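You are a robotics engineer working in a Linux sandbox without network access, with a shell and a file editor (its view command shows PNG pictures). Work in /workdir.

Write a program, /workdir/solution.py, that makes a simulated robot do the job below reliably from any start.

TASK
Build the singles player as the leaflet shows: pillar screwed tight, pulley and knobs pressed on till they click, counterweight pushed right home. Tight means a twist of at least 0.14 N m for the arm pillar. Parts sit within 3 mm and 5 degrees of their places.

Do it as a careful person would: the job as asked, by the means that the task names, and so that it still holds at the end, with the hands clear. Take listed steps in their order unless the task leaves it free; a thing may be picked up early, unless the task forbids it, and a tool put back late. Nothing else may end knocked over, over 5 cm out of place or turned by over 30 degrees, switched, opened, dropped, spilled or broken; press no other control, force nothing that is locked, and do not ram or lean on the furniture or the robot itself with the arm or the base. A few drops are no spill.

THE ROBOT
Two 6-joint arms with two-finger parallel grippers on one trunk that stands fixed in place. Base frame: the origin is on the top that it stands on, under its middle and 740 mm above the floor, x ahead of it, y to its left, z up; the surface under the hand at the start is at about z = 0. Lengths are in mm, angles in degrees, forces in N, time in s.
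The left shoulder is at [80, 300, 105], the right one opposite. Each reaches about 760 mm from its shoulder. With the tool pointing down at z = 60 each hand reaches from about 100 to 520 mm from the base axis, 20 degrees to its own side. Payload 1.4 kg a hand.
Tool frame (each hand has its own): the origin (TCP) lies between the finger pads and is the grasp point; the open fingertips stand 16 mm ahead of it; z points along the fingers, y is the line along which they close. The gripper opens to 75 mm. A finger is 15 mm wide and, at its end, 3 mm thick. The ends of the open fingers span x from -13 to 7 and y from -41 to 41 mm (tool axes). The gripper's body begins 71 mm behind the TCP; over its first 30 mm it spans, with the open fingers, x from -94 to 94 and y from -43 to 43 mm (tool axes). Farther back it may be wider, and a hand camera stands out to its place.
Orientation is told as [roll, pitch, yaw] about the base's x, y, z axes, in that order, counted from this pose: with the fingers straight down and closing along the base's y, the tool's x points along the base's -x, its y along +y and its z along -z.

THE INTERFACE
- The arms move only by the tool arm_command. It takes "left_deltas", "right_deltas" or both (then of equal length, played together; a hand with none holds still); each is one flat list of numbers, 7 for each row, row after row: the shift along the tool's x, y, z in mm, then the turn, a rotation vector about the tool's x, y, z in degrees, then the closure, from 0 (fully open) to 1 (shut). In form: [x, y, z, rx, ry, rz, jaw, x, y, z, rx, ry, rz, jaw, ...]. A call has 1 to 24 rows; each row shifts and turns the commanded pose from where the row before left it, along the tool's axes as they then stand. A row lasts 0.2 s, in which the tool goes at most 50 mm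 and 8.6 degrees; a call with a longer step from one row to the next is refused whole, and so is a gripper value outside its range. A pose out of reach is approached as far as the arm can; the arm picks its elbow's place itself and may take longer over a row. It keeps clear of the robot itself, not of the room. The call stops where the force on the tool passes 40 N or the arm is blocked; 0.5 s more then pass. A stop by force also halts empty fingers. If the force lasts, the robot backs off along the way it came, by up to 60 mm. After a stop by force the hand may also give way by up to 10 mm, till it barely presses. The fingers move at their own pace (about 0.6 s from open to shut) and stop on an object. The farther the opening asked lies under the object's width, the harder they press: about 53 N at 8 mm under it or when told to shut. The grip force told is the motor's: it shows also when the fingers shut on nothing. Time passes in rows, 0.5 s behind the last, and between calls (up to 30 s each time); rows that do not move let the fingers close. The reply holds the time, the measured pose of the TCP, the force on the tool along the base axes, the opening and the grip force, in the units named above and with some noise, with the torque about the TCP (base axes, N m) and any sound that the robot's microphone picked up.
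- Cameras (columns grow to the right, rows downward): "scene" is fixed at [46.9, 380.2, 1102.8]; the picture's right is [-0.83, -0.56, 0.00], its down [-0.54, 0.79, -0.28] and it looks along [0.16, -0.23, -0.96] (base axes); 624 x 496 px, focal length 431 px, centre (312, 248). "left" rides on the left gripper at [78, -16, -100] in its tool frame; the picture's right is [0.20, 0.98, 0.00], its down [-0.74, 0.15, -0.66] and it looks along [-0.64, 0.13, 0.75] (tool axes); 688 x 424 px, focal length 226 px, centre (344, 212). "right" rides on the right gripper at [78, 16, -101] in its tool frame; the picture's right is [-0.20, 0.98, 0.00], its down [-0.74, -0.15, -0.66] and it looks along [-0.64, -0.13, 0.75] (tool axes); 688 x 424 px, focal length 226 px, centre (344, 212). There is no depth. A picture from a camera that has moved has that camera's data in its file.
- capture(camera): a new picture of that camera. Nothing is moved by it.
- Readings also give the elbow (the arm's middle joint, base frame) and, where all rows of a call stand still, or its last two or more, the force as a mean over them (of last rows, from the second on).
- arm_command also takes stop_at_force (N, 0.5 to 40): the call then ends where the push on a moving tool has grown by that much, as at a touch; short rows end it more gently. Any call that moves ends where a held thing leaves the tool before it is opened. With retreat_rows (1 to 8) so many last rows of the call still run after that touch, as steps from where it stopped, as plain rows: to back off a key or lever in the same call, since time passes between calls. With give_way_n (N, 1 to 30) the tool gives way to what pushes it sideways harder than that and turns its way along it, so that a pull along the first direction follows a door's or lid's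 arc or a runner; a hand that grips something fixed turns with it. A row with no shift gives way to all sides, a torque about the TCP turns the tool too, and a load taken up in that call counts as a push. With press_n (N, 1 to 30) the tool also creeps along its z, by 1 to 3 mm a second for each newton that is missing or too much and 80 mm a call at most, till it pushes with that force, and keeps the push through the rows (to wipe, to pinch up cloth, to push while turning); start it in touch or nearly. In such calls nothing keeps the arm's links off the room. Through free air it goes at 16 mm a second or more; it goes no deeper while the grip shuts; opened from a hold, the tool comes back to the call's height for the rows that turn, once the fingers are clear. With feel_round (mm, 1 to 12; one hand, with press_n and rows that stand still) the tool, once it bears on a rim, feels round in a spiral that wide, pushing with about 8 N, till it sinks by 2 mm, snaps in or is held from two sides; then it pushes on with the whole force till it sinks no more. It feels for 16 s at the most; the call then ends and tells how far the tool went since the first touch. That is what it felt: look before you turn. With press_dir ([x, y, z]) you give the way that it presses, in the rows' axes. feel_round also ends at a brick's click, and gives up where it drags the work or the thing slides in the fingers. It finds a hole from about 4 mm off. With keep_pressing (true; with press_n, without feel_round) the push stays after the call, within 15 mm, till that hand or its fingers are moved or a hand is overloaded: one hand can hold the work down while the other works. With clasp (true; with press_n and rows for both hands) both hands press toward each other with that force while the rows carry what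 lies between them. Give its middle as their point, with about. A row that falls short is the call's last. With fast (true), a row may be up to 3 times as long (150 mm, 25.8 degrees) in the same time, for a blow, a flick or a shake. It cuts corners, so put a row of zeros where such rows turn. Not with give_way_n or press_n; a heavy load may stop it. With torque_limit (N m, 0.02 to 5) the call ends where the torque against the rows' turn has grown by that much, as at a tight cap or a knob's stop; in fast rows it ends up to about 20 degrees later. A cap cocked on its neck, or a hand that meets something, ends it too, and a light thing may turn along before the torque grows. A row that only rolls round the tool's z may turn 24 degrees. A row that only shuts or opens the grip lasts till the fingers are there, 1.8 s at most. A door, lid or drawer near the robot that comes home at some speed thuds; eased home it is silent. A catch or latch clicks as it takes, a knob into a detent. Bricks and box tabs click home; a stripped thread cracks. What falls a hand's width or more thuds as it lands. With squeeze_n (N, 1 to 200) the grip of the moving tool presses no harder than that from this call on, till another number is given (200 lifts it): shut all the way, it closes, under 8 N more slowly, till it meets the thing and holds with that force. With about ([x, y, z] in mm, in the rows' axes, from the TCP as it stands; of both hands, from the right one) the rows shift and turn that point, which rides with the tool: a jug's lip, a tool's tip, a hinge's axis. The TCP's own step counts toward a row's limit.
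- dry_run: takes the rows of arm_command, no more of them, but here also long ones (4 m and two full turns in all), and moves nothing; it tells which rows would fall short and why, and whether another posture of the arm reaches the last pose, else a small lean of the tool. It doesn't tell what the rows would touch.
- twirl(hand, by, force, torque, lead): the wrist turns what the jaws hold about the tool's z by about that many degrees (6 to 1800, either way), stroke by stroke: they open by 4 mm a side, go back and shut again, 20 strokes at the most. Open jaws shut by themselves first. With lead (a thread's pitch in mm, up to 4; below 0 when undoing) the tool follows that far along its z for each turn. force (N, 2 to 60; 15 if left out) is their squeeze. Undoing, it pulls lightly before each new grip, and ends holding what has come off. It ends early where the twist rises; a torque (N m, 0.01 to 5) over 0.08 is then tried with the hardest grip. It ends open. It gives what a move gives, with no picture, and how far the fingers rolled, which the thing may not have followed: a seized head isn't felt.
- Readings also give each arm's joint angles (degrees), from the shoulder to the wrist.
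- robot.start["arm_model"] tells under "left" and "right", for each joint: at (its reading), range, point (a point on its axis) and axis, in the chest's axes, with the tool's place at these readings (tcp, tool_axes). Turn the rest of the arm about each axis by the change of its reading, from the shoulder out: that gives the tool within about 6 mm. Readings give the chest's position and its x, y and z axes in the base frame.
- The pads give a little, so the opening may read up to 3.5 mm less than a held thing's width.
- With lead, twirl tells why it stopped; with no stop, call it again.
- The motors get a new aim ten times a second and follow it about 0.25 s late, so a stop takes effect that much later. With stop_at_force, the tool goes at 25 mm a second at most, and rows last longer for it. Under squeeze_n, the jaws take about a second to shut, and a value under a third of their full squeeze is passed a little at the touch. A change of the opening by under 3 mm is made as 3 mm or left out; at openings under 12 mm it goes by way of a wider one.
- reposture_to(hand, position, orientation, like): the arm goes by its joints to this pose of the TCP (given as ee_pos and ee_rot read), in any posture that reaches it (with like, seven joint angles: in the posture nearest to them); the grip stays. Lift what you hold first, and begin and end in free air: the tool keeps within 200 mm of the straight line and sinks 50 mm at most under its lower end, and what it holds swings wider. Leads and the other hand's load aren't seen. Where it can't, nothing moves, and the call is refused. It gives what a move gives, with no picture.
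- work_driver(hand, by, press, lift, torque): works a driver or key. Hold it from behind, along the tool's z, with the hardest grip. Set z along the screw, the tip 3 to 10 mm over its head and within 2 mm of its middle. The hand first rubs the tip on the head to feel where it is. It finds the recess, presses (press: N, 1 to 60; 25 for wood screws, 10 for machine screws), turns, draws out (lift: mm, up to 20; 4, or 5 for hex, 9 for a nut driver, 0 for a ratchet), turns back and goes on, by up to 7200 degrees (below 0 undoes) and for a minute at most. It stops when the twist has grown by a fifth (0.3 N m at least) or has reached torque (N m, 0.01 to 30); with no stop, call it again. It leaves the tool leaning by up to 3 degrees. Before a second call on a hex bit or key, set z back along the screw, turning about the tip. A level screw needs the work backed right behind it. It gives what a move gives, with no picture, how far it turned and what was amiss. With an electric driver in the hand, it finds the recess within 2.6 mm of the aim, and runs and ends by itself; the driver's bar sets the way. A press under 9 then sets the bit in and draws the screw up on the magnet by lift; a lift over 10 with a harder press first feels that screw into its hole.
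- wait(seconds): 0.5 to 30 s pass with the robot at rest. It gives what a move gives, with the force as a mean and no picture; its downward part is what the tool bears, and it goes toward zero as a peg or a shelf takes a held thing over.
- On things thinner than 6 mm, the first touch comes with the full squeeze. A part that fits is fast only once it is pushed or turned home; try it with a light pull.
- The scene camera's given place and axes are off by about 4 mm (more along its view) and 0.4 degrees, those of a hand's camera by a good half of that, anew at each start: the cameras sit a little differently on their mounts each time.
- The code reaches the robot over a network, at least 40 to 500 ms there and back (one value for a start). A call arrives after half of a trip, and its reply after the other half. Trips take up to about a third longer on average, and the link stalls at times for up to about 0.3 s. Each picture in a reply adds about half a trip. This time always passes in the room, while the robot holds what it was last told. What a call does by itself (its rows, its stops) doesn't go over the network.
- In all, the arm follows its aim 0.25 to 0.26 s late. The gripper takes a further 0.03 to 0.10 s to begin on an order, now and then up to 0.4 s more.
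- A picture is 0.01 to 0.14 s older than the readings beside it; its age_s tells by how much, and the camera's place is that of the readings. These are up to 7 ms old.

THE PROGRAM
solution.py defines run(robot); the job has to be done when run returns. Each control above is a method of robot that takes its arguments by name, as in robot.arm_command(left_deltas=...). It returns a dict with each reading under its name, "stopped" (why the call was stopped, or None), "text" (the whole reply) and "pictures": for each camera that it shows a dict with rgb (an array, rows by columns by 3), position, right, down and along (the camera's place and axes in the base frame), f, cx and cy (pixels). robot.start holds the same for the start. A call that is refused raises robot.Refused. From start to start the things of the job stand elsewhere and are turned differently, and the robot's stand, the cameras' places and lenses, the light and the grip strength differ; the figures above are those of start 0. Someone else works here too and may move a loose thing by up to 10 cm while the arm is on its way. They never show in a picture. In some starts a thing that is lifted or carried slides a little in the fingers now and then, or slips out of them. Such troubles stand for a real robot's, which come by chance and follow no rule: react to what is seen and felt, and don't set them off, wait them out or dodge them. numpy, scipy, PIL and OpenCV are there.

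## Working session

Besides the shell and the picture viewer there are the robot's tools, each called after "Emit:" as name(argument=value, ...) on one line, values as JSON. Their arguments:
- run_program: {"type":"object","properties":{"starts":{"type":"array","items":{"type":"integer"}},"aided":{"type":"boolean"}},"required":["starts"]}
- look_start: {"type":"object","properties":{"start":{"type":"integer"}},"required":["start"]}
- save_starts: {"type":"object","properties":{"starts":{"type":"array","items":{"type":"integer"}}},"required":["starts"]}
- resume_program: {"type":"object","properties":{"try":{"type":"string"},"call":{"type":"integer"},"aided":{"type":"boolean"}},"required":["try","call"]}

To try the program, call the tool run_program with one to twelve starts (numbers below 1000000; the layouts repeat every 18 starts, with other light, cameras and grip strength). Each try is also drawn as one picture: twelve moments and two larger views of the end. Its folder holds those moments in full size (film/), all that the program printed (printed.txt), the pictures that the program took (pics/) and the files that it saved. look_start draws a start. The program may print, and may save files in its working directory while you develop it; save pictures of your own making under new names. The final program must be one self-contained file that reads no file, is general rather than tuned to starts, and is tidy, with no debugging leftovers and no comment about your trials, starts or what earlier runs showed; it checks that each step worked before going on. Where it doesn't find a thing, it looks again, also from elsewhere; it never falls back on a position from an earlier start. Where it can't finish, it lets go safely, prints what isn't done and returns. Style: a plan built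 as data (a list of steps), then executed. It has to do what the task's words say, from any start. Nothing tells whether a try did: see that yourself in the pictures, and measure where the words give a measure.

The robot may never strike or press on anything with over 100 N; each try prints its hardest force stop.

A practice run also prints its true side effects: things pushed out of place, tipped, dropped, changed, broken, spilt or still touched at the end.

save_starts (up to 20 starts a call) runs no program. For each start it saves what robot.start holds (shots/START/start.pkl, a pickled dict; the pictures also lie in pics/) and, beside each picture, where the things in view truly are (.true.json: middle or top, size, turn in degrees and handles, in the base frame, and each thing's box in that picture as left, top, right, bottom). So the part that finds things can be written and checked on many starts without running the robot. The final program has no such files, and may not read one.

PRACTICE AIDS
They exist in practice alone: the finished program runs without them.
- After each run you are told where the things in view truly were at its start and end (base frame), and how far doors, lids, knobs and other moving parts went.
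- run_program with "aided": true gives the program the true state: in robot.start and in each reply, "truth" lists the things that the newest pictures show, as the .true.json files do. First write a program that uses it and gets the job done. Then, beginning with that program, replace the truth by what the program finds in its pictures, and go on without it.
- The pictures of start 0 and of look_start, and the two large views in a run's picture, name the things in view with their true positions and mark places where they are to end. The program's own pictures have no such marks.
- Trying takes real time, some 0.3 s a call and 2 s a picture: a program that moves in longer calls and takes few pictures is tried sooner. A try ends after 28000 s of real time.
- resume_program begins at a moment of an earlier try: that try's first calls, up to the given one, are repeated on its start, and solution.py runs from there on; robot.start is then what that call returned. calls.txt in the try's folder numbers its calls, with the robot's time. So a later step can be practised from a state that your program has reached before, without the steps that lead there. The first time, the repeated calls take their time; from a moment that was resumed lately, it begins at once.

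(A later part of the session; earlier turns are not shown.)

```bash
cd /workdir; ls runs/022_start55; awk '/built 10/,0' runs/022_start55/log.txt | cut -c1-220; echo ------; awk '/built 10/,/built 11/' runs/022_start56/log.txt | cut -c1-220
```

```text
calls.txt
data.pkl
film
film.png
log.txt
pics
printed.txt
solution.py
== checkpoint 768: built 10
[768 t1223] plan volume knob left final cost [0.1 0. ] q [55. 47. 59. 57. 86. -3.] [18. 19. 96. 49. 87.  0.]
[770 t1230] study knob merit [0.86 0.81] change [-0.9 -0.1  0.   0.   0.   0. ] at [ 338. -108.   17.] 0  TRUE [338.0, -107.0, 17.0] yaw 48.0 tilt 0
[778 t1241] grasp left lean 15 width -1.3 miss [-0.5  1.8 -1.   0.8  0.1 -0.1]
[780 t1242]   held sup 0.8 97 slid [-0.9  0.3 -0.2  0.   0.   0. ] 
[782 t1246]   held sup 0.77 95 slid [-1.1  0.5 -0.2  0.   0.   0. ]  TRUE rel[-5.8  1.  17. ] yaw 89.0 tilt 1
[782 t1246]   seat sup [0.77] [ 1.2  0.4  0.5  0.  -0.2  0.2]
    [784] creep 14.5 True short 15.0 lateral [-1.6 -0.6  0.4] rot [-0.1 -0.1  0. ]
[785 t1250]   held sup 0.79 95 slid [-1.1  0.6 -0.1  0.   0.   0. ]  TRUE rel[-0.1 -1.  16. ] yaw 89.0 tilt 1
[785 t1250]   seat sup [0.77] [ 0.7  0.4  0.5 -0.1 -0.1  0. ]
    [793] creep 7.5 True short 7.5 lateral [-0.6 -0.3  0.2] rot [-0.3  0.6  0.1]
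    [796] push 4 short -0.1 miss [-0.9  0.2  0.9  0.  -0.7 -0.1] f [ 0. -1.  8.] 
[796 t1263] enter -0.1 of 10
   [802] arm_command : heard: snap
    [802] push 30 short -0.4 miss [ 1.3 -1.9  3.8  0.1 -0.7  0. ] f [-2.  2. 22.] SNAP
[806 t1277]   seat sup [0.78] [-0.1 -1.2  1.  -0.2 -0.2 -0.2]
[806 t1277] check knob merit [0.84 0.84] [-0.4  0.1  0.   0.   0.6  0. ] fast True  TRUE rel[0.1 0.  1. ] yaw 89.0 tilt 0 plinth [360.0, 252.0] 10.0
== checkpoint 806: built 11
[807 t1277] plan speed knob right final cost [0.  0.2] q [ 27.  20. 103.  42.  89.  -4.] [66. 49. 47. 68. 88. -5.]
[810 t1288] study knob merit [0.89 0.83] change [-2.5  0.9  0.   0.   0.   0. ] at [ 385. -129.   17.] 0  TRUE [387.0, -129.0, 17.0] yaw -100.0 tilt 0
[813 t1293] grasp right lean 15 width -1.7 miss [ 0.3  0.9  0.6 -0.1  0.1 -0.4]
[815 t1295]   held sup 0.87 65 slid [-3.9 -0.7  3.  -0.4  6.7  0.2] 
[818 t1300]   held sup 0.8 66 slid [-3.4 -0.8  3.1 -0.4  6.7  0.2]  TRUE rel[ 3.1  3.  23. ] yaw -58.0 tilt 2
[818 t1300]   seat sup [0.7] [-1.5  0.2  0.3  0.   0.3  0.2]
    [819] creep 14.5 True short 14.3 lateral [-0.2  0.3  0.1] rot [-0.3  0.4  0.1]
[820 t1304]   held sup 0.79 65 slid [-3.5 -0.6  3.1 -0.4  6.7  0.2]  TRUE rel[-2.5 -0.1 16. ] yaw -58.0 tilt 8
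[820 t1304]   seat sup [0.7] [-0.5  0.2  0.4  0.1  0.3  0.2]
    [826] creep 7.5 True short 5.7 lateral [-0.5  0.7  0.2] rot [ 0.2  0.1 -0.1]
    [828] push 4 short 1.6 miss [-1.5 -0.8 -0.8  0.  -0.1  0. ] f [1. 4. 7.] 
[828 t1314] enter 1.6 of 10
    [838] push 30 short -5.4 miss [ 7.7  3.4  8.4  0.2 -0.7  0.1] f [ 2.  0. 26.] 
[842 t1334]   seat sup [0.7] [ 0.7 -1.   0.1  0.   0.3  0. ]
[842 t1334] check knob merit [0.88 0.82] [-0.7  1.   1.6  0.3 -0.6  0. ] fast False  TRUE rel[-0.2  1.5  2. ] yaw -79.0 tilt 0 plinth [360.0, 252.0] 10.0
[848 t1350]   seat sup [0.78] [ 0.4 -1.2  0.4 -0.1 -0.1 -0.1]
[848 t1350] check knob merit [0.91 0.87] [ 0.  -0.1  0.1 -0.5  0.5  0. ] fast False  TRUE rel[-0.2  1.5  2. ] yaw -79.0 tilt 0 plinth [360.0, 252.0] 10.0
[852 t1356] grasp left lean 8 width -1.7 miss [ 0.   0.1  0.7 -0.4 -0.1  0.3]
    [861] push 30 short -0.9 miss [ 3.7 -0.3  6.   0.   0.4  0.1] f [-2.  3. 33.] 
[865 t1374]   seat sup [0.78] [ 1.1 -0.5  0.7 -0.1  0.   0.1]
[865 t1374] check knob merit [0.91 0.87] [0.1 0.2 0.2 0.  0.3 0. ] fast True  TRUE rel[-0.2  1.5  2. ] yaw -74.0 tilt 0 plinth [360.0, 252.0] 10.0
------
== checkpoint 773: built 10
[790 t1253] plan volume knob right final cost [0. 0.] q [-46.  13. 112.  48.  90.  -1.] [ 22. -21. 134.  60.  90.   7.]
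[792 t1266] study knob merit [0.85 0.79] change [-2.3 -1.6  0.   0.   0.   0. ] at [ 268. -519.   17.] 0  TRUE [269.0, -518.0, 17.0] yaw 19.0 tilt 0
[795 t1272] grasp right lean 8 width -1.4 miss [ 0.1 -0.5  1.1  0.1  0.2  0. ]
[797 t1274]   held sup 0.86 96 slid [-2.6 -0.5  0.3  1.   4.8 -0.2] 
[800 t1280]   held sup 0.83 96 slid [-2.3 -0.4 -0.2  1.   4.8 -0.2]  TRUE rel[-3.   0.1 25. ] yaw 79.0 tilt 1
[800 t1280]   seat sup [0.75] [ 0.6 -0.3 -0.5 -0.2  0.   0.2]
    [805] creep 14.5 True short 13.1 lateral [ 0.9 -0.5 -0.2] rot [ 0.1  1.2 -0.3]
[806 t1288]   held sup 0.84 96 slid [-2.1 -0.4 -0.5  1.   4.8 -0.2]  TRUE rel[ 1.  -1.9 14. ] yaw 79.0 tilt 4
[806 t1288]   seat sup [0.77] [ 0.9  0.1 -0.3 -0.2  0.   0.2]
    [810] creep 7.5 True short 7.8 lateral [ 0.3 -0.2 -0.1] rot [0.1 0.6 0.1]
   [812] arm_command : right hand out of reach, approached as far as the arm can: row 1 (row 1: the arm would meet the robot's body; short by 4.0 mm and 1.0 degrees)
   [814] arm_command : right hand out of reach, approached as far as the arm can: row 1 (row 1: the arm would meet the robot's body; short by 9.0 mm and 2.0 degrees)
    [815] push 4 short 2.5 miss [ 0.   0.  -1.8  0.  -0.3 -0.1] f [0. 0. 0.] 
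[815 t1300] enter 2.5 of 10
   [817] arm_command : right hand out of reach, approached as far as the arm can: row 1 (row 1: the arm would meet the robot's body; short by 4.0 mm and 2.0 degrees)
   [819] arm_command : right hand out of reach, approached as far as the arm can: row 1 (row 1: the arm would meet the robot's body; short by 12.0 mm and 3.0 degrees)
   [821] arm_command : right hand out of reach, approached as far as the arm can: row 1 (row 1: the arm would meet the robot's body; short by 20.0 mm and 4.0 degrees)
   [823] arm_command : right hand out of reach, approached as far as the arm can: row 1 (row 1: the arm would meet the robot's body; short by 29.0 mm and 6.0 degrees)
   [825] arm_command : right hand out of reach, approached as far as the arm can: row 1 (row 1: the arm would meet the robot's body; short by 35.0 mm and 7.0 degrees)
   [827] arm_command : right hand out of reach, approached as far as the arm can: row 1 (row 1: the arm would meet the robot's body; short by 21.0 mm and 4.0 degrees)
    [828] push 30 short 7.9 miss [-0.1 -0.1 -2.  -0.1  0.   0.3] f [0. 0. 1.] 
[831 t1319]   held sup 0.82 96 slid [-2.  -0.3 -0.7  1.   4.8 -0.2]  TRUE rel[ 0.   0.1 12. ] yaw 79.0 tilt 5
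[831 t1319]   seat sup [0.76] [ 0.7  0.6 -0.4 -0.2  0.   0.1]
    [833] creep 14.5 True short 13.9 lateral [ 0.4  0.  -0.1] rot [0.4 1.2 0.2]
[834 t1322]   held sup 0.82 96 slid [-1.9 -0.3 -0.9  0.9  4.8 -0.2]  TRUE rel[ 0.   0.1 14. ] yaw 79.0 tilt 3
[834 t1322]   seat sup [0.77] [ 0.8  0.  -0.4 -0.1 -0.1  0.2]
    [840] creep 7.5 True short 6.4 lateral [ 0.7  0.2 -0.2] rot [0.2 0.7 0.1]
    [842] push 4 short 2.2 miss [-0.2 -0.4 -2.   0.1 -0.2  0.1] f [0. 1. 6.] 
[842 t1334] enter 2.2 of 10
   [845] arm_command : right hand out of reach, approached as far as the arm can: row 1 (row 1: the arm would meet the robot's body; short by 5.0 mm and 1.0 degrees)
   [847] arm_command : right hand out of reach, approached as far as the arm can: row 1 (row 1: the arm would meet the robot's body; short by 18.0 mm and 4.0 degrees)
   [849] arm_command : right hand out of reach, approached as far as the arm can: row 1 (row 1: the arm would meet the robot's body; short by 26.0 mm and 5.0 degrees)
   [851] arm_command : right hand out of reach, approached as far as the arm can: row 1 (row 1: the arm would meet the robot's body; short by 14.0 mm and 3.0 degrees)
    [852] push 30 short 6.9 miss [-0.3 -0.2 -2.2  0.1 -0.1  0.1] f [0. 0. 2.] 
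[855 t1350]   held sup 0.82 97 slid [-1.8 -0.3 -1.   0.9  4.8 -0.2]  TRUE rel[ 0.   0.1 13. ] yaw 79.0 tilt 5
[855 t1350]   seat sup [0.76] [ 1.1  0.3 -0.3 -0.1  0.   0.1]
    [858] creep 14.5 True short 14.0 lateral [ 0.3 -0.5 -0.1] rot [0.  1.4 0. ]
[859 t1354]   held sup 0.83 96 slid [-1.8 -0.3 -1.   0.9  4.8 -0.2]  TRUE rel[ 1.   2.1 14. ] yaw 78.0 tilt 3
[859 t1354]   seat sup [0.77] [ 0.9  0.  -0.5 -0.2  0.1  0.1]
    [868] creep 7.5 True short 7.4 lateral [ 1.  -0.2 -0.2] rot [0.2 1.6 0. ]
    [870] push 4 short 2.5 miss [ 1.4  0.2 -2.6  0.  -0.1  0.2] f [ 0. -1.  5.] 
[870 t1369] enter 2.5 of 10
   [873] arm_command : right hand out of reach, approached as far as the arm can: row 1 (row 1: the arm would meet the robot's body; short by 5.0 mm and 1.0 degrees)
   [875] arm_command : right hand out of reach, approached as far as the arm can: row 1 (row 1: the arm would meet the robot's body; short by 20.0 mm and 4.0 degrees)
   [877] arm_command : right hand out of reach, approached as far as the arm can: row 1 (row 1: the arm would meet the robot's body; short by 27.0 mm and 6.0 degrees)
   [879] arm_command : right hand out of reach, approached as far as the arm can: row 1 (row 1: the arm would meet the robot's body; short by 16.0 mm and 3.0 degrees)
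    [880] push 30 short 7.5 miss [ 1.3  0.3 -2.9 -0.2 -0.1  0.1] f [-1. -1.  1.] 
[883 t1385]   held sup 0.84 96 slid [-1.8 -0.2 -1.1  0.9  4.9 -0.2]  TRUE rel[ 0.   0.1 14. ] yaw 78.0 tilt 5
[883 t1385]   seat sup [0.77] [ 1.2  0.1 -0.2 -0.2  0.   0. ]
    [886] creep 14.5 True short 14.9 lateral [ 0.7  0.  -0.2] rot [0.5 1.5 0. ]
[887 t1390]   held sup 0.84 96 slid [-1.8 -0.2 -1.1  0.9  4.9 -0.2]  TRUE rel[ 1.  -1.9 15. ] yaw 78.0 tilt 3
[887 t1390]   seat sup [0.77] [ 0.9 -0.1 -0.3 -0.2  0.   0.2]
    [899] creep 7.5 True short 6.4 lateral [-0.7 -0.1  0.1] rot [0.3 0.8 0.1]
   [901] arm_command : right hand out of reach, approached as far as the arm can: row 1 (row 1: the arm would meet the robot's body; short by 4.0 mm and 1.0 degrees)
    [902] push 4 short 3.1 miss [-1.4 -0.5 -2.4  0.  -0.6  0.2] f [0. 0. 0.] 
[902 t1409] enter 3.1 of 10
   [905] arm_command : right hand out of reach, approached as far as the arm can: row 1 (row 1: the arm would meet the robot's body; short by 5.0 mm and 1.0 degrees)
   [907] arm_command : right hand out of reach, approached as far as the arm can: row 1 (row 1: the arm would meet the robot's body; short by 17.0 mm and 3.0 degrees)
   [909] arm_command : right hand out of reach, approached as far as the arm can: row 1 (row 1: the arm would meet the robot's body; short by 25.0 mm and 5.0 degrees)
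   [911] arm_command : right hand out of reach, approached as far as the arm can: row 1 (row 1: the arm would meet the robot's body; short by 33.0 mm and 7.0 degrees)
   [913] arm_command : right hand out of reach, approached as far as the arm can: row 1 (row 1: the arm would meet the robot's body; short by 19.0 mm and 4.0 degrees)
    [914] push 30 short 8.0 miss [-1.6 -0.5 -1.9  0.  -0.5  0.4] f [-1. -1.  0.] 
[917 t1427]   held sup 0.84 96 slid [-1.8 -0.2 -1.2  0.9  4.9 -0.2]  TRUE rel[ 0.   0.1 13. ] yaw 77.0 tilt 5
[917 t1427]   seat sup [0.78] [ 1.   0.4 -0.6 -0.2 -0.1  0.1]
    [920] creep 14.5 True short 14.8 lateral [ 0.9  0.2 -0.2] rot [0.  1.2 0.1]
[921 t1432]   held sup 0.84 96 slid [-1.8 -0.2 -1.2  0.9  4.9 -0.2]  TRUE rel[ 2.   0.1 14. ] yaw 77.0 tilt 3
[921 t1432]   seat sup [0.77] [ 0.7 -0.1 -0.2 -0.2  0.   0.3]
    [929] creep 7.5 False short 10.3 lateral [-0.6 -0.2  0.1] rot [-0.1  0.4  0.3]
   [931] arm_command press_n=8 feel_round=9 : right hand out of reach, approached as far as the arm can: row 3 (row 3: the arm would meet the robot's body; short by 0.0 mm and 0.0 degrees) | the right tool went since the
   [933] arm_command : heard: pop
    [933] push 4 short 0.8 miss [-0.4  1.2 -0.7 -0.1 -0.5  0.1] f [1. 1. 5.] SNAP
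[933 t1454] enter 0.8 of 10
    [934] push 30 short 0.6 miss [-0.3  1.8 -0.5  0.  -0.1 -0.1] f [ 0. -1.  8.] SNAP
   [936] arm_command : heard: snap
[938 t1460]   seat sup [0.76] [ 1.6  0.6 -0.7 -0.1  0.   0.1]
[938 t1460] check knob merit [0.89 0.84] [-0.5 -0.2  0.  -2.4 -0.6  0. ] fast True  TRUE rel[0.  0.1 0. ] yaw 76.0 tilt 0 plinth [290.0, -190.0] -90.0
== checkpoint 938: built 11
```

```bash
cd /workdir; grep -h "^   \[93[0-9]\]" runs/022_start56/log.txt; echo; grep -h -o "heard: [^|]*" runs/0{17,20,22}_*/log.txt | sort | uniq -c; grep -l "pop" runs/0*/log.txt; echo; for s in 46 47 48 49 50 51 52 53 54 55 56 57; do echo $s; grep -h -E "check (knob|pulley)|push 30" runs/022_start$s/log.txt | cut -c1-190; done
```

```text
   [931] arm_command press_n=8 feel_round=9 : right hand out of reach, approached as far as the arm can: row 3 (row 3: the arm would meet the robot's body; short by 0.0 mm and 0.0 degrees) | the right tool went since the first touch: [-0.1, 0.4, -1.3] | heard: snap | stopped in row 3 (right hand): it sank and bears again, or is held from two sides; the commanded pose is now the measured one | STOPPED stopped in row 3 (right hand): it sank and bears again, or is held from two sides; the com
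   [933] arm_command : heard: pop
   [936] arm_command : heard: snap

      1 heard: pop
     38 heard: snap
      7 heard: snap 
runs/022_start56/log.txt

46
    [127] push 30 short 0.9 miss [ 4.1  0.6  4.   0.  -0.6  0. ] f [ 1.  0. 27.] 
    [219] push 30 short 0.2 miss [-0.5  1.7  2.1 -0.2 -0.2 -0.1] f [-2. -1. 16.] SNAP
[223 t415] check pulley merit [0.84 0.76] [ 0.  -0.3  1.2  0.2  0.2  0. ] fast True  TRUE rel[-0.2 -0.2  0. ] yaw 106.0 tilt 0 plinth [306.0, 195.0] -164.0
    [1341] push 30 short -5.9 miss [ 5.4 -1.7  5.7 -0.6 -0.2  0.1] f [-2.  6. 17.] SNAP
[1345 t1289] check knob merit [0.74 0.8 ] [ 0.1 -0.4  0.4 -0.1 -1.8  0. ] fast True  TRUE rel[-0.3  0.5  1. ] yaw -89.0 tilt 0 plinth [306.0, 195.0] -164.0
    [1371] push 30 short -0.7 miss [ 3.2 -1.1  2.  -0.5 -0.3  0.2] f [-3.  1. 19.] SNAP
[1375 t1329] check knob merit [0.86 0.79] [-0.3  0.2 -0.2  0.5  0.   0. ] fast True  TRUE rel[ 0.  -0.1  1. ] yaw 58.0 tilt 0 plinth [306.0, 195.0] -164.0
47
    [253] push 30 short -0.2 miss [-0.5 -3.6  5.8  0.2  0.   0.1] f [ 5. -1. 35.] 
    [328] push 30 short 1.5 miss [0.1 0.2 0.8 0.2 0.1 0.1] f [ 0. -1. 16.] SNAP
[332 t390] check pulley merit [0.86 0.8 ] [ 0.  -0.2  0.7  0.1  0.   0. ] fast True  TRUE rel[-0.6 -1.2  0. ] yaw 33.0 tilt 0 plinth [344.0, -262.0] 169.0
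    [758] push 30 short 1.0 miss [ 2.  -1.5  2.4  0.1 -0.1 -0.1] f [ 1.  2. 24.] SNAP
[762 t884] check knob merit [0.75 0.87] [ 0.3 -0.2 -0.2  0.6 -2.7  0. ] fast True  TRUE rel[-0.2  0.1  1. ] yaw -27.0 tilt 0 plinth [344.0, -262.0] 169.0
    [784] push 30 short -1.5 miss [-1.7 -0.2  2.2  0.6 -0.4  0.7] f [-5.  0.  3.] SNAP
[788 t934] check knob merit [0.91 0.86] [ 0.2 -0.3 -0.4  0.1  0.2  0. ] fast True  TRUE rel[ 1.7 -0.4  1. ] yaw 118.0 tilt 0 plinth [345.0, -262.0] 169.0
48
    [132] push 30 short -0.7 miss [ 4.4  0.6  5.7  0.  -0.2 -0.2] f [ 3. -2. 34.] 
    [194] push 30 short 0.4 miss [-0.9 -0.6  2.  -0.1  0.1 -0.1] f [ 0.  2. 16.] SNAP
[198 t426] check pulley merit [0.83 0.76] [ 0.1  0.1  0.7  0.3 -0.2  0. ] fast True  TRUE rel[ 0.2 -0.4  0. ] yaw 175.0 tilt 0 plinth [340.0, 160.0] -90.0
    [817] push 30 short -2.5 miss [ 1.3  1.9  4.5 -0.2 -0.2  0. ] f [ 3.  3. 16.] SNAP
[821 t1163] check knob merit [0.87 0.85] [ 0.1  0.4 -1.3 -2.  -1.4  0. ] fast True  TRUE rel[-1.   0.1  1. ] yaw 126.0 tilt 0 plinth [341.0, 160.0] -90.0
    [858] push 30 short -0.5 miss [ 0.6  0.4  0.1  0.6 -0.4  0. ] f [-1.  4.  5.] SNAP
[862 t1218] check knob merit [0.87 0.8 ] [-0.6  0.2  0.3 -2.3 -1.   0. ] fast True  TRUE rel[0.2 0.3 1. ] yaw 171.0 tilt 0 plinth [341.0, 161.0] -90.0
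49
    [124] push 30 short -0.9 miss [ 3.1  1.1  6.   0.1 -0.5 -0.1] f [ 2. -1. 29.] 
    [198] push 30 short -0.9 miss [-1.1  0.9  3.3 -0.2  0.3  0.2] f [ 0.  0. 17.] SNAP
[202 t400] check pulley merit [0.79 0.7 ] [ 0.1  0.2 -0.1  0.1 -0.3  0. ] fast True  TRUE rel[ 0.4 -1.   0. ] yaw -48.0 tilt 0 plinth [357.0, 252.0] -11.0
50
    [123] push 30 short -2.4 miss [-0.9 -2.9  7.5  0.2  0.  -0.2] f [ 4. -2. 31.] 
    [194] push 30 short 1.3 miss [ 0.8 -2.2  0.8  0.   0.1  0. ] f [-1.  1. 15.] SNAP
[198 t454] check pulley merit [0.83 0.75] [-0.1 -0.3  0.8  0.2  0.4  0. ] fast True  TRUE rel[0.  0.2 0. ] yaw -52.0 tilt 0 plinth [372.0, 258.0] -169.0
    [617] push 30 short 1.3 miss [-0.9  1.1  2.  -0.2  0.3  0. ] f [ 0.  0. 21.] SNAP
[621 t1154] check knob merit [0.81 0.83] [0.2 0.2 1.1 0.  0.4 0. ] fast True  TRUE rel[-1.2  0.2  1. ] yaw 154.0 tilt 0 plinth [372.0, 258.0] -169.0
    [675] push 30 short 0.2 miss [-2.9 -4.   1.2  0.4 -0.1  0.2] f [2. 1. 6.] SNAP
[679 t1259] check knob merit [0.9  0.85] [-0.5  1.1  0.6 -0.2 -0.3  0. ] fast True  TRUE rel[ 1.4 -0.8  1. ] yaw 83.0 tilt 0 plinth [373.0, 258.0] -170.0
51
    [149] push 30 short -2.1 miss [ 5.1 -1.5  6.7 -0.2 -0.3  0.1] f [ 1.  0. 31.] 
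    [243] push 30 short 0.8 miss [ 0.1  0.4  2.2  0.1 -0.1  0.2] f [ 0.  0. 20.] SNAP
[247 t433] check pulley merit [0.88 0.84] [-0.2 -0.3  0.4  0.   0.3  0. ] fast True  TRUE rel[-0.8 -1.4  0. ] yaw -139.0 tilt 0 plinth [370.0, 135.0] 0.0
    [862] push 30 short 0.8 miss [ 0.6  0.4 -1.  -0.7 -0.8  0.1] f [ 0. -4.  4.] SNAP
[866 t1052] check knob merit [0.9  0.86] [-0.1 -0.3  0.6 -0.9  2.7  0. ] fast True  TRUE rel[0.  0.1 1. ] yaw -175.0 tilt 0 plinth [370.0, 135.0] 0.0
    [896] push 30 short -5.7 miss [ 3.1  3.  10.1 -0.1  0.2 -0.3] f [ 0.  0. 27.] SNAP
[900 t1088] check knob merit [0.9  0.84] [-0.4  0.3 -0.4  0.3 -0.1  0. ] fast True  TRUE rel[ 0.2 -0.7  1. ] yaw -105.0 tilt 0 plinth [370.0, 135.0] 0.0
52
    [148] push 30 short -0.9 miss [ 4.7 -1.5  6.2  0.   0.1 -0.2] f [ 2.  1. 36.] 
    [241] push 30 short 0.9 miss [ 0.6  0.1  2.1  0.  -0.3  0. ] f [-1.  0. 20.] SNAP
[245 t411] check pulley merit [0.84 0.79] [0.  0.  0.4 0.  0.2 0. ] fast True  TRUE rel[ 0.2 -0.4  0. ] yaw 166.0 tilt 0 plinth [340.0, 260.0] -90.0
    [670] push 30 short 1.2 miss [ 1.1 -1.1 -0.2 -0.2 -0.2  0. ] f [-1.  2. 16.] SNAP
[674 t1014] check knob merit [0.91 0.87] [ 0.5  0.2  0.  -2.8  0.1  0. ] fast True  TRUE rel[1.  0.1 1. ] yaw -28.0 tilt 0 plinth [340.0, 261.0] -90.0
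    [703] push 30 short 0.8 miss [-0.3  0.1 -0.8  0.2 -0.4  0.3] f [-2.  0.  7.] SNAP
[707 t1059] check knob merit [0.87 0.8 ] [ 0.   0.   0.3  0.  -0.3  0. ] fast True  TRUE rel[1.2 0.3 1. ] yaw -63.0 tilt 0 plinth [340.0, 261.0] -90.0
53
    [136] push 30 short 1.0 miss [ 3.5 -1.2  4.2 -0.1  0.4  0.1] f [ 1.  0. 32.] 
    [210] push 30 short 1.1 miss [-0.5 -0.6  1.2  0.1  0.1  0.2] f [ 2.  0. 16.] SNAP
[214 t427] check pulley merit [0.84 0.79] [0.1 0.1 0.7 0.1 0.2 0. ] fast True  TRUE rel[ 0.2 -0.4  0. ] yaw -95.0 tilt 0 plinth [290.0, 110.0] -90.0
    [621] push 30 short -0.2 miss [ 1.9 -2.5  3.5  0.   0.1  0. ] f [ 0.  3. 24.] SNAP
[625 t1099] check knob merit [0.83 0.78] [ 0.2 -0.4  0.3 -1.6 -2.   0. ] fast True  TRUE rel[0.  0.1 1. ] yaw -76.0 tilt 0 plinth [290.0, 110.0] -90.0
    [665] push 30 short 0.0 miss [ 0.   1.9  0.  -0.3 -0.7 -0.1] f [-2. -6. -1.] SNAP
[669 t1162] check knob merit [0.85 0.77] [ 0.1  0.3  0.   0.8 -0.4  0. ] fast True  TRUE rel[0.2 0.3 1. ] yaw 3.0 tilt 0 plinth [290.0, 110.0] -90.0
54
    [128] push 30 short -0.9 miss [-5.  -3.6  6.1  0.2  0.   0.2] f [ 3. -2. 32.] 
    [197] push 30 short 1.7 miss [0.5 1.1 0.5 0.  0.1 0. ] f [ 0.  0. 17.] SNAP
[201 t393] check pulley merit [0.87 0.84] [-0.2 -0.1 -0.2 -0.2  0.1  0. ] fast True  TRUE rel[ 0.2 -0.4  0. ] yaw -101.0 tilt 0 plinth [340.0, 160.0] -90.0
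    [571] push 30 short -0.4 miss [ 3.9  3.2  2.1  0.  -0.2 -0.1] f [ 0.  0. 17.] SNAP
[575 t1046] check knob merit [0.83 0.79] [ 0.2 -0.4  0.3 -1.5 -1.9  0. ] fast True  TRUE rel[0.  0.1 1. ] yaw 152.0 tilt 0 plinth [340.0, 160.0] -90.0
    [608] push 30 short 1.0 miss [ 1.5  0.4  0.2 -0.4  0.1 -0.4] f [ 1.  1. 16.] SNAP
[612 t1105] check knob merit [0.88 0.81] [ 0.1  0.3 -0.1  0.7 -0.2  0. ] fast True  TRUE rel[0.2 0.3 1. ] yaw -25.0 tilt 0 plinth [340.0, 160.0] -90.0
55
    [168] push 30 short -0.2 miss [ 4.6  0.   5.6  0.  -0.2  0.1] f [ 0.  0. 36.] 
    [227] push 30 short 1.4 miss [0.1 0.1 1.7 0.  0.1 0. ] f [ 0. -1. 22.] SNAP
[231 t486] check pulley merit [0.84 0.8 ] [ 0.3 -0.4 -0.3 -0.1  0.2  0. ] fast True  TRUE rel[0.4 0.5 0. ] yaw -173.0 tilt 0 plinth [360.0, 252.0] 10.0
    [802] push 30 short -0.4 miss [ 1.3 -1.9  3.8  0.1 -0.7  0. ] f [-2.  2. 22.] SNAP
[806 t1277] check knob merit [0.84 0.84] [-0.4  0.1  0.   0.   0.6  0. ] fast True  TRUE rel[0.1 0.  1. ] yaw 89.0 tilt 0 plinth [360.0, 252.0] 10.0
    [838] push 30 short -5.4 miss [ 7.7  3.4  8.4  0.2 -0.7  0.1] f [ 2.  0. 26.] 
[842 t1334] check knob merit [0.88 0.82] [-0.7  1.   1.6  0.3 -0.6  0. ] fast False  TRUE rel[-0.2  1.5  2. ] yaw -79.0 tilt 0 plinth [360.0, 252.0] 10.0
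[848 t1350] check knob merit [0.91 0.87] [ 0.  -0.1  0.1 -0.5  0.5  0. ] fast False  TRUE rel[-0.2  1.5  2. ] yaw -79.0 tilt 0 plinth [360.0, 252.0] 10.0
    [861] push 30 short -0.9 miss [ 3.7 -0.3  6.   0.   0.4  0.1] f [-2.  3. 33.] 
[865 t1374] check knob merit [0.91 0.87] [0.1 0.2 0.2 0.  0.3 0. ] fast True  TRUE rel[-0.2  1.5  2. ] yaw -74.0 tilt 0 plinth [360.0, 252.0] 10.0
56
    [162] push 30 short -1.0 miss [ 1.  -3.6  6.7  0.2  0.   0. ] f [ 0. -3. 33.] 
    [295] push 30 short 0.9 miss [ 0.4 -0.1  2.8  0.  -0.1 -0.1] f [ 1.  1. 23.] SNAP
[299 t551] check pulley merit [0.84 0.79] [-0.1  0.1  0.4  0.   0.   0. ] fast True  TRUE rel[ 0.2 -0.4  0. ] yaw -130.0 tilt 0 plinth [290.0, -190.0] -90.0
    [828] push 30 short 7.9 miss [-0.1 -0.1 -2.  -0.1  0.   0.3] f [0. 0. 1.] 
    [852] push 30 short 6.9 miss [-0.3 -0.2 -2.2  0.1 -0.1  0.1] f [0. 0. 2.] 
    [880] push 30 short 7.5 miss [ 1.3  0.3 -2.9 -0.2 -0.1  0.1] f [-1. -1.  1.] 
    [914] push 30 short 8.0 miss [-1.6 -0.5 -1.9  0.  -0.5  0.4] f [-1. -1.  0.] 
    [934] push 30 short 0.6 miss [-0.3  1.8 -0.5  0.  -0.1 -0.1] f [ 0. -1.  8.] SNAP
[938 t1460] check knob merit [0.89 0.84] [-0.5 -0.2  0.  -2.4 -0.6  0. ] fast True  TRUE rel[0.  0.1 0. ] yaw 76.0 tilt 0 plinth [290.0, -190.0] -90.0
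    [1001] push 30 short -3.0 miss [ 1.8 -0.8  8.1  0.   0.2  0. ] f [-1.  0. 35.] 
[1005 t1568] check knob merit [0.9  0.84] [-0.9 -0.1  1.2  0.1  0.5  0. ] fast False  TRUE rel[0.2 0.3 2. ] yaw 34.0 tilt 0 plinth [290.0, -190.0] -90.0
[1020 t1576] check knob merit [0.9  0.84] [-0.8 -0.2  1.5 -0.1  0.7  0. ] fast False  TRUE rel[0.2 0.3 2. ] yaw 34.0 tilt 0 plinth [290.0, -190.0] -90.0
    [1029] push 30 short 2.0 miss [-0.4 -0.1  1.   0.  -0.1  0.2] f [-2. -2. 19.] SNAP
[1033 t1596] check knob merit [0.91 0.86] [-0.5 -0.1  1.   0.   0.5  0. ] fast True  TRUE rel[0.2 0.3 1. ] yaw 33.0 tilt 0 plinth [290.0, -190.0] -90.0
57
    [189] push 30 short -2.7 miss [-8.6 -1.6  2.7  1.4 -3.4  1.3] f [ 7. -2. 36.] 
[193 t478] check pulley merit [0.82 0.79] [-0.3 -0.5  0.1 -0.4 -0.5  0. ] fast False  TRUE rel[0.6 0.5 2. ] yaw -99.0 tilt 0 plinth [277.0, 135.0] 167.0
[195 t485] check pulley merit [0.83 0.77] [-1.2 -0.7  2.3  0.6 -0.7  0. ] fast False  TRUE rel[0.6 0.5 2. ] yaw -99.0 tilt 0 plinth [277.0, 135.0] 167.0
    [207] push 30 short 2.1 miss [-0.1  0.8  1.5  0.2 -0.5 -0.2] f [ 1. -1. 23.] SNAP
[211 t508] check pulley merit [0.81 0.75] [-0.8 -1.3  2.   0.4 -0.4  0. ] fast True  TRUE rel[0.6 0.5 0. ] yaw -99.0 tilt 0 plinth [277.0, 135.0] 167.0
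    [1240] push 30 short -0.3 miss [ 2.5 -1.9  1.8 -0.3  0.2 -0.2] f [-3.  2. 22.] SNAP
[1244 t2273] check knob merit [0.7  0.77] [ 0.4  0.2  0.6 -1.4 -0.9  0. ] fast True  TRUE rel[-0.9 -0.1  1. ] yaw 106.0 tilt 0 plinth [278.0, 134.0] 167.0
```

```bash
cd /workdir; cat runs/022_start55/printed.txt | tail -30; cat dev/why.py dev/pv.py dev/ch.py dev/ci.py
```

```text
T 101 bearing the brass bearing is not where it was
T 511 pillar the arm pillar did not come up
calls 866 pictures 120 wall 3810 cpu 106 sim 1379.7
from pv import *
def cell(run,n=None):
    f='/workdir/runs/'+run;d=_pk_load(f) if 0 else __import__('pickle').load(open(f+'/data.pkl','rb'))
    class F:
        start=__import__('pickle').load(open('/workdir/shots/0/start.pkl','rb'))
        class Refused(Exception): pass
        def dry_run(**k): raise F.Refused
    spy=Spy(F);c=spy.restore(f,n or max(d['cks']),Builder);return c,d
if __name__=='__main__':
  for run in sys.argv[1:]:
    c,d=cell(run);st=PLAN[len(c.built)];P=Planner(c,st);X=c.loose[st.part]
    print(run,st.part.name,'seatings',len(P.seatings()),'takings',len(P.takings(X)),X[:3,3],angle_between(X[:3,2],UP),'dry runs',sum(l[0]=='dry_run' for l in d['log']))
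import sys;sys.path.insert(0,'/workdir/dev')
from solh import *
def views_of(folder):
    """{call: view with the calibrated pose}, truth after each call"""
    f='/workdir/runs/'+folder;R=Replay(f,_pk_load(f)['n0']);d=_pk_load(f)
    class F: start=__import__('pickle').load(open('/workdir/shots/0/start.pkl','rb'));Refused=Exception
    spy=Spy(F);c=spy.restore(f,min(d['cks']),Cell);T=dict(spy.truth);out={}
    for i,(n,k,r,p) in enumerate(d['log']):
        for t in r.get('truth') or []: T[t['name']]=t
        if 't' in r:
            for a in c.arms: a.take(r)
        if n=='capture' and k['camera']!='scene':
            arm=c.arms[k['camera']=='right'];out[i+1+d['n0']]=(arm,arm.q,arm.width,R.files[i],p[k['camera']],dict(T),c.other(arm).q)
    def get(n):
        arm,q,w,file,p,T,q2=out[n];rgb=cv2.imread(file)[...,::-1].copy();v=View(dict(p,rgb=rgb));v.names=arm.camera.colour_names(v);v.arm,v.q,v.width,v.truth=arm,q,w,T;v.beside=sum(c.other(arm).body(q2),[]);arm.aim_view(v);return v
    return c,get,out,d
def _pk_load(f): return __import__('pickle').load(open(f+'/data.pkl','rb'))
def tile(v,solids,centre,half=45,sc=5,draw=True):
    u=v.pixels(centre[None])[0].round().astype(int);o=u-half
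    im=cv2.resize(np.pad(v.rgb[...,::-1],((200,200),(200,200),(0,0)))[o[1]+200:o[1]+200+2*half,o[0]+200:o[0]+200+2*half],None,fx=sc,fy=sc,interpolation=cv2.INTER_CUBIC)
    if draw:
        P=np.vstack([s.edges(v.eye)[0] for s in solids]);P=P[v.sees(P,(),solids)]
        for x,y in (v.pixels(P)-o+.5)*sc-.5: cv2.circle(im,(int(round(x)),int(round(y))),1,(0,255,0),-1)
    return im
def sheet(ims,n=4):
    h=max(i.shape[0] for i in ims);w=max(i.shape[1] for i in ims)
    ims=[np.pad(i,((0,h-i.shape[0]),(0,w-i.shape[1]),(0,0))) for i in ims];ims+=[0*ims[0]]*(-len(ims)%n)
    cv2.imwrite('/workdir/dev/v.png',np.vstack([np.hstack(ims[i:i+n]) for i in range(0,len(ims),n)]))
def seat_of(v,c,part):
    f=fit([v],PLINTH,c.plinth,(5,5,4,1,1,1.5));return f.pose@PLAN[PARTS.index(part)].seat
"""chains of in-hand pictures with truth, stored for quick tests of inspect"""
from pv import *
import pickle,os
def mid_of(part):
    D=dots_of(part.solids);return (D.min(0)+D.max(0))/2
def chains(run):
    c,get,out,d=views_of(run);built=-1;res=[];cur=None
    for l in open(f'/workdir/runs/{run}/log.txt'):
        m=re.match(r'== checkpoint \d+: built (\d+)',l)
        if m: built=int(m[1]);cur=None
        if re.match(r'\[\d+ t\d+\] grasp',l): cur=dict(run=run,k=built,rows=[]);res.append(cur)
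        m=re.match(r'\[(\d+) t\d+\] +held',l)
        if m and cur is not None and int(m[1]) in out and len(cur['rows'])<7:
            n=int(m[1]);v=get(n);step=PLAN[built];T=v.truth;p=T['walnut plinth'];r=dict(n=n,both='TRUE' in l,t=T.get(step.part.name),log=l)
            if r['both']:
                P=d['cks'][max(x for x in d['cks'] if x<=n)]['plinth'];TP=shift(*p['centre'][:2],PLINTH_TOP)@rz(p['yaw'])
                asm=[s for st in PLAN[:built] for s in placed(st.part.solids,st.seat)]
                f=fit([v],PLINTH+asm,P,(5,5,4,1,1,1.5),P@shift(*step.seat[:3,3]));r.update(P=P,G=f.pose@inv(TP),plinth=f.pose,sup=f.support)
            r.update(rgb=v.rgb,names=v.names,T=v.T,f=v.focal,centre=v.centre,tool=v.arm.tool(v.q),screens=[(s.at) for s in v.screens[:4]],width=v.width)
            cur['rows'].append(r)
    return [c for c in res if any(r['both'] for r in c['rows'])]
def view_of(r):
    v=View(dict(rgb=r['rgb'],position=[0,0,0],right=[1,0,0],down=[0,1,0],along=[0,0,1],f=r['f'],cx=r['centre'][0]+.5,cy=r['centre'][1]+.5));v.T=r['T'];v.names=r['names'];v.q=None
    v.screens=placed([*fingers(r['width']),*HAND],r['tool']);return v
if __name__=='__main__':
    for run in sys.argv[1:]: pickle.dump(chains(run),open(f'/workdir/dev/ds/ch_{run}.pkl','wb'));print(run,flush=True)
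from ch import *
import glob,types
def load(ks):
    return [c for f in sorted(glob.glob('/workdir/dev/ds/ch_*.pkl')) for c in pickle.load(open(f,'rb')) if c['k'] in ks]
def truth_pose(r,part,step):
    t=r['t'];R=rz(t['yaw'])
    if part is WEIGHT: R=R@rx(-90)
    return r['G']@shift(*t['centre'])@R@shift(*-mid_of(part))
def play(ch,inspect,rng):
    step=PLAN[ch['k']];part=step.part;first=next(r for r in ch['rows'] if r['both'])
    if first['t']['tilt']%90>3 and first['t']['tilt']<87: return []
    X=truth_pose(first,part,step);T=first['tool']
    X=T@shift(*rng.normal(size=3)*(1,.3,1))@inv(T)@X
    class A:
        def tool(s,q=None): return s.T
    b=Builder.__new__(Builder);arm=A();b.taken=b.held=Hold(arm,X,inv(X)@T,part.width(0),0);out=[]
    for r in ch['rows']:
        arm.T=r['tool'];v=view_of(r)
        scr=placed(PLINTH,r['P'])+[s for st in PLAN[:ch['k']] for s in placed(st.part.solids,r['P']@st.seat)] if r['both'] else ()
        b.plinth=r.get('P',first['P'])
        try: f=inspect(b,v,part,scr)
        except Trouble as e: out.append((r['n'],None));continue
        if r['both'] and r['sup']>.55:
            e=move(f.pose,mid_of(part))-move(r['G'],r['t']['centre']);fx=unit(arm.T[:3,0]*(1,1,0));fy=np.cross(UP,fx)
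            tilt=angle_between(f.pose[:3,2],r['G'][:3,2]);tilt=min(tilt,180-tilt)
            out.append((r['n'],np.array([e@fx,e@fy,e[2],tilt-r['t']['tilt'],f.support]),f,v))
    return out
def report(ks,variants,show=2.):
    C=load(ks)
    for k in ks:
        for name,ins in variants.items():
            rng=np.random.default_rng(1);E=[];bad=[]
            for ch in C:
                if ch['k']==k:
                    for o in play(ch,ins,rng):
                        if o[1] is None: bad.append(f"{ch['run'][-2:]}:{o[0]} ASTRAY");continue
                        E.append(o[1])
                        if norm(o[1][:2])>show or abs(o[1][3])>4: bad.append(f"{ch['run'][-2:]}:{o[0]}{o[1][:4].round(0).astype(int)}")
            if E: E=np.array(E);print(PLAN[k].part.name[-7:],name,len(E),'med',np.median(E,0),'mad',1.5*np.median(abs(E-np.median(E,0)),0)[:3],*bad[:9],len(bad),flush=True)
if __name__=='__main__':
    report(list(map(int,sys.argv[1:])),{'old':Builder.inspect})
```

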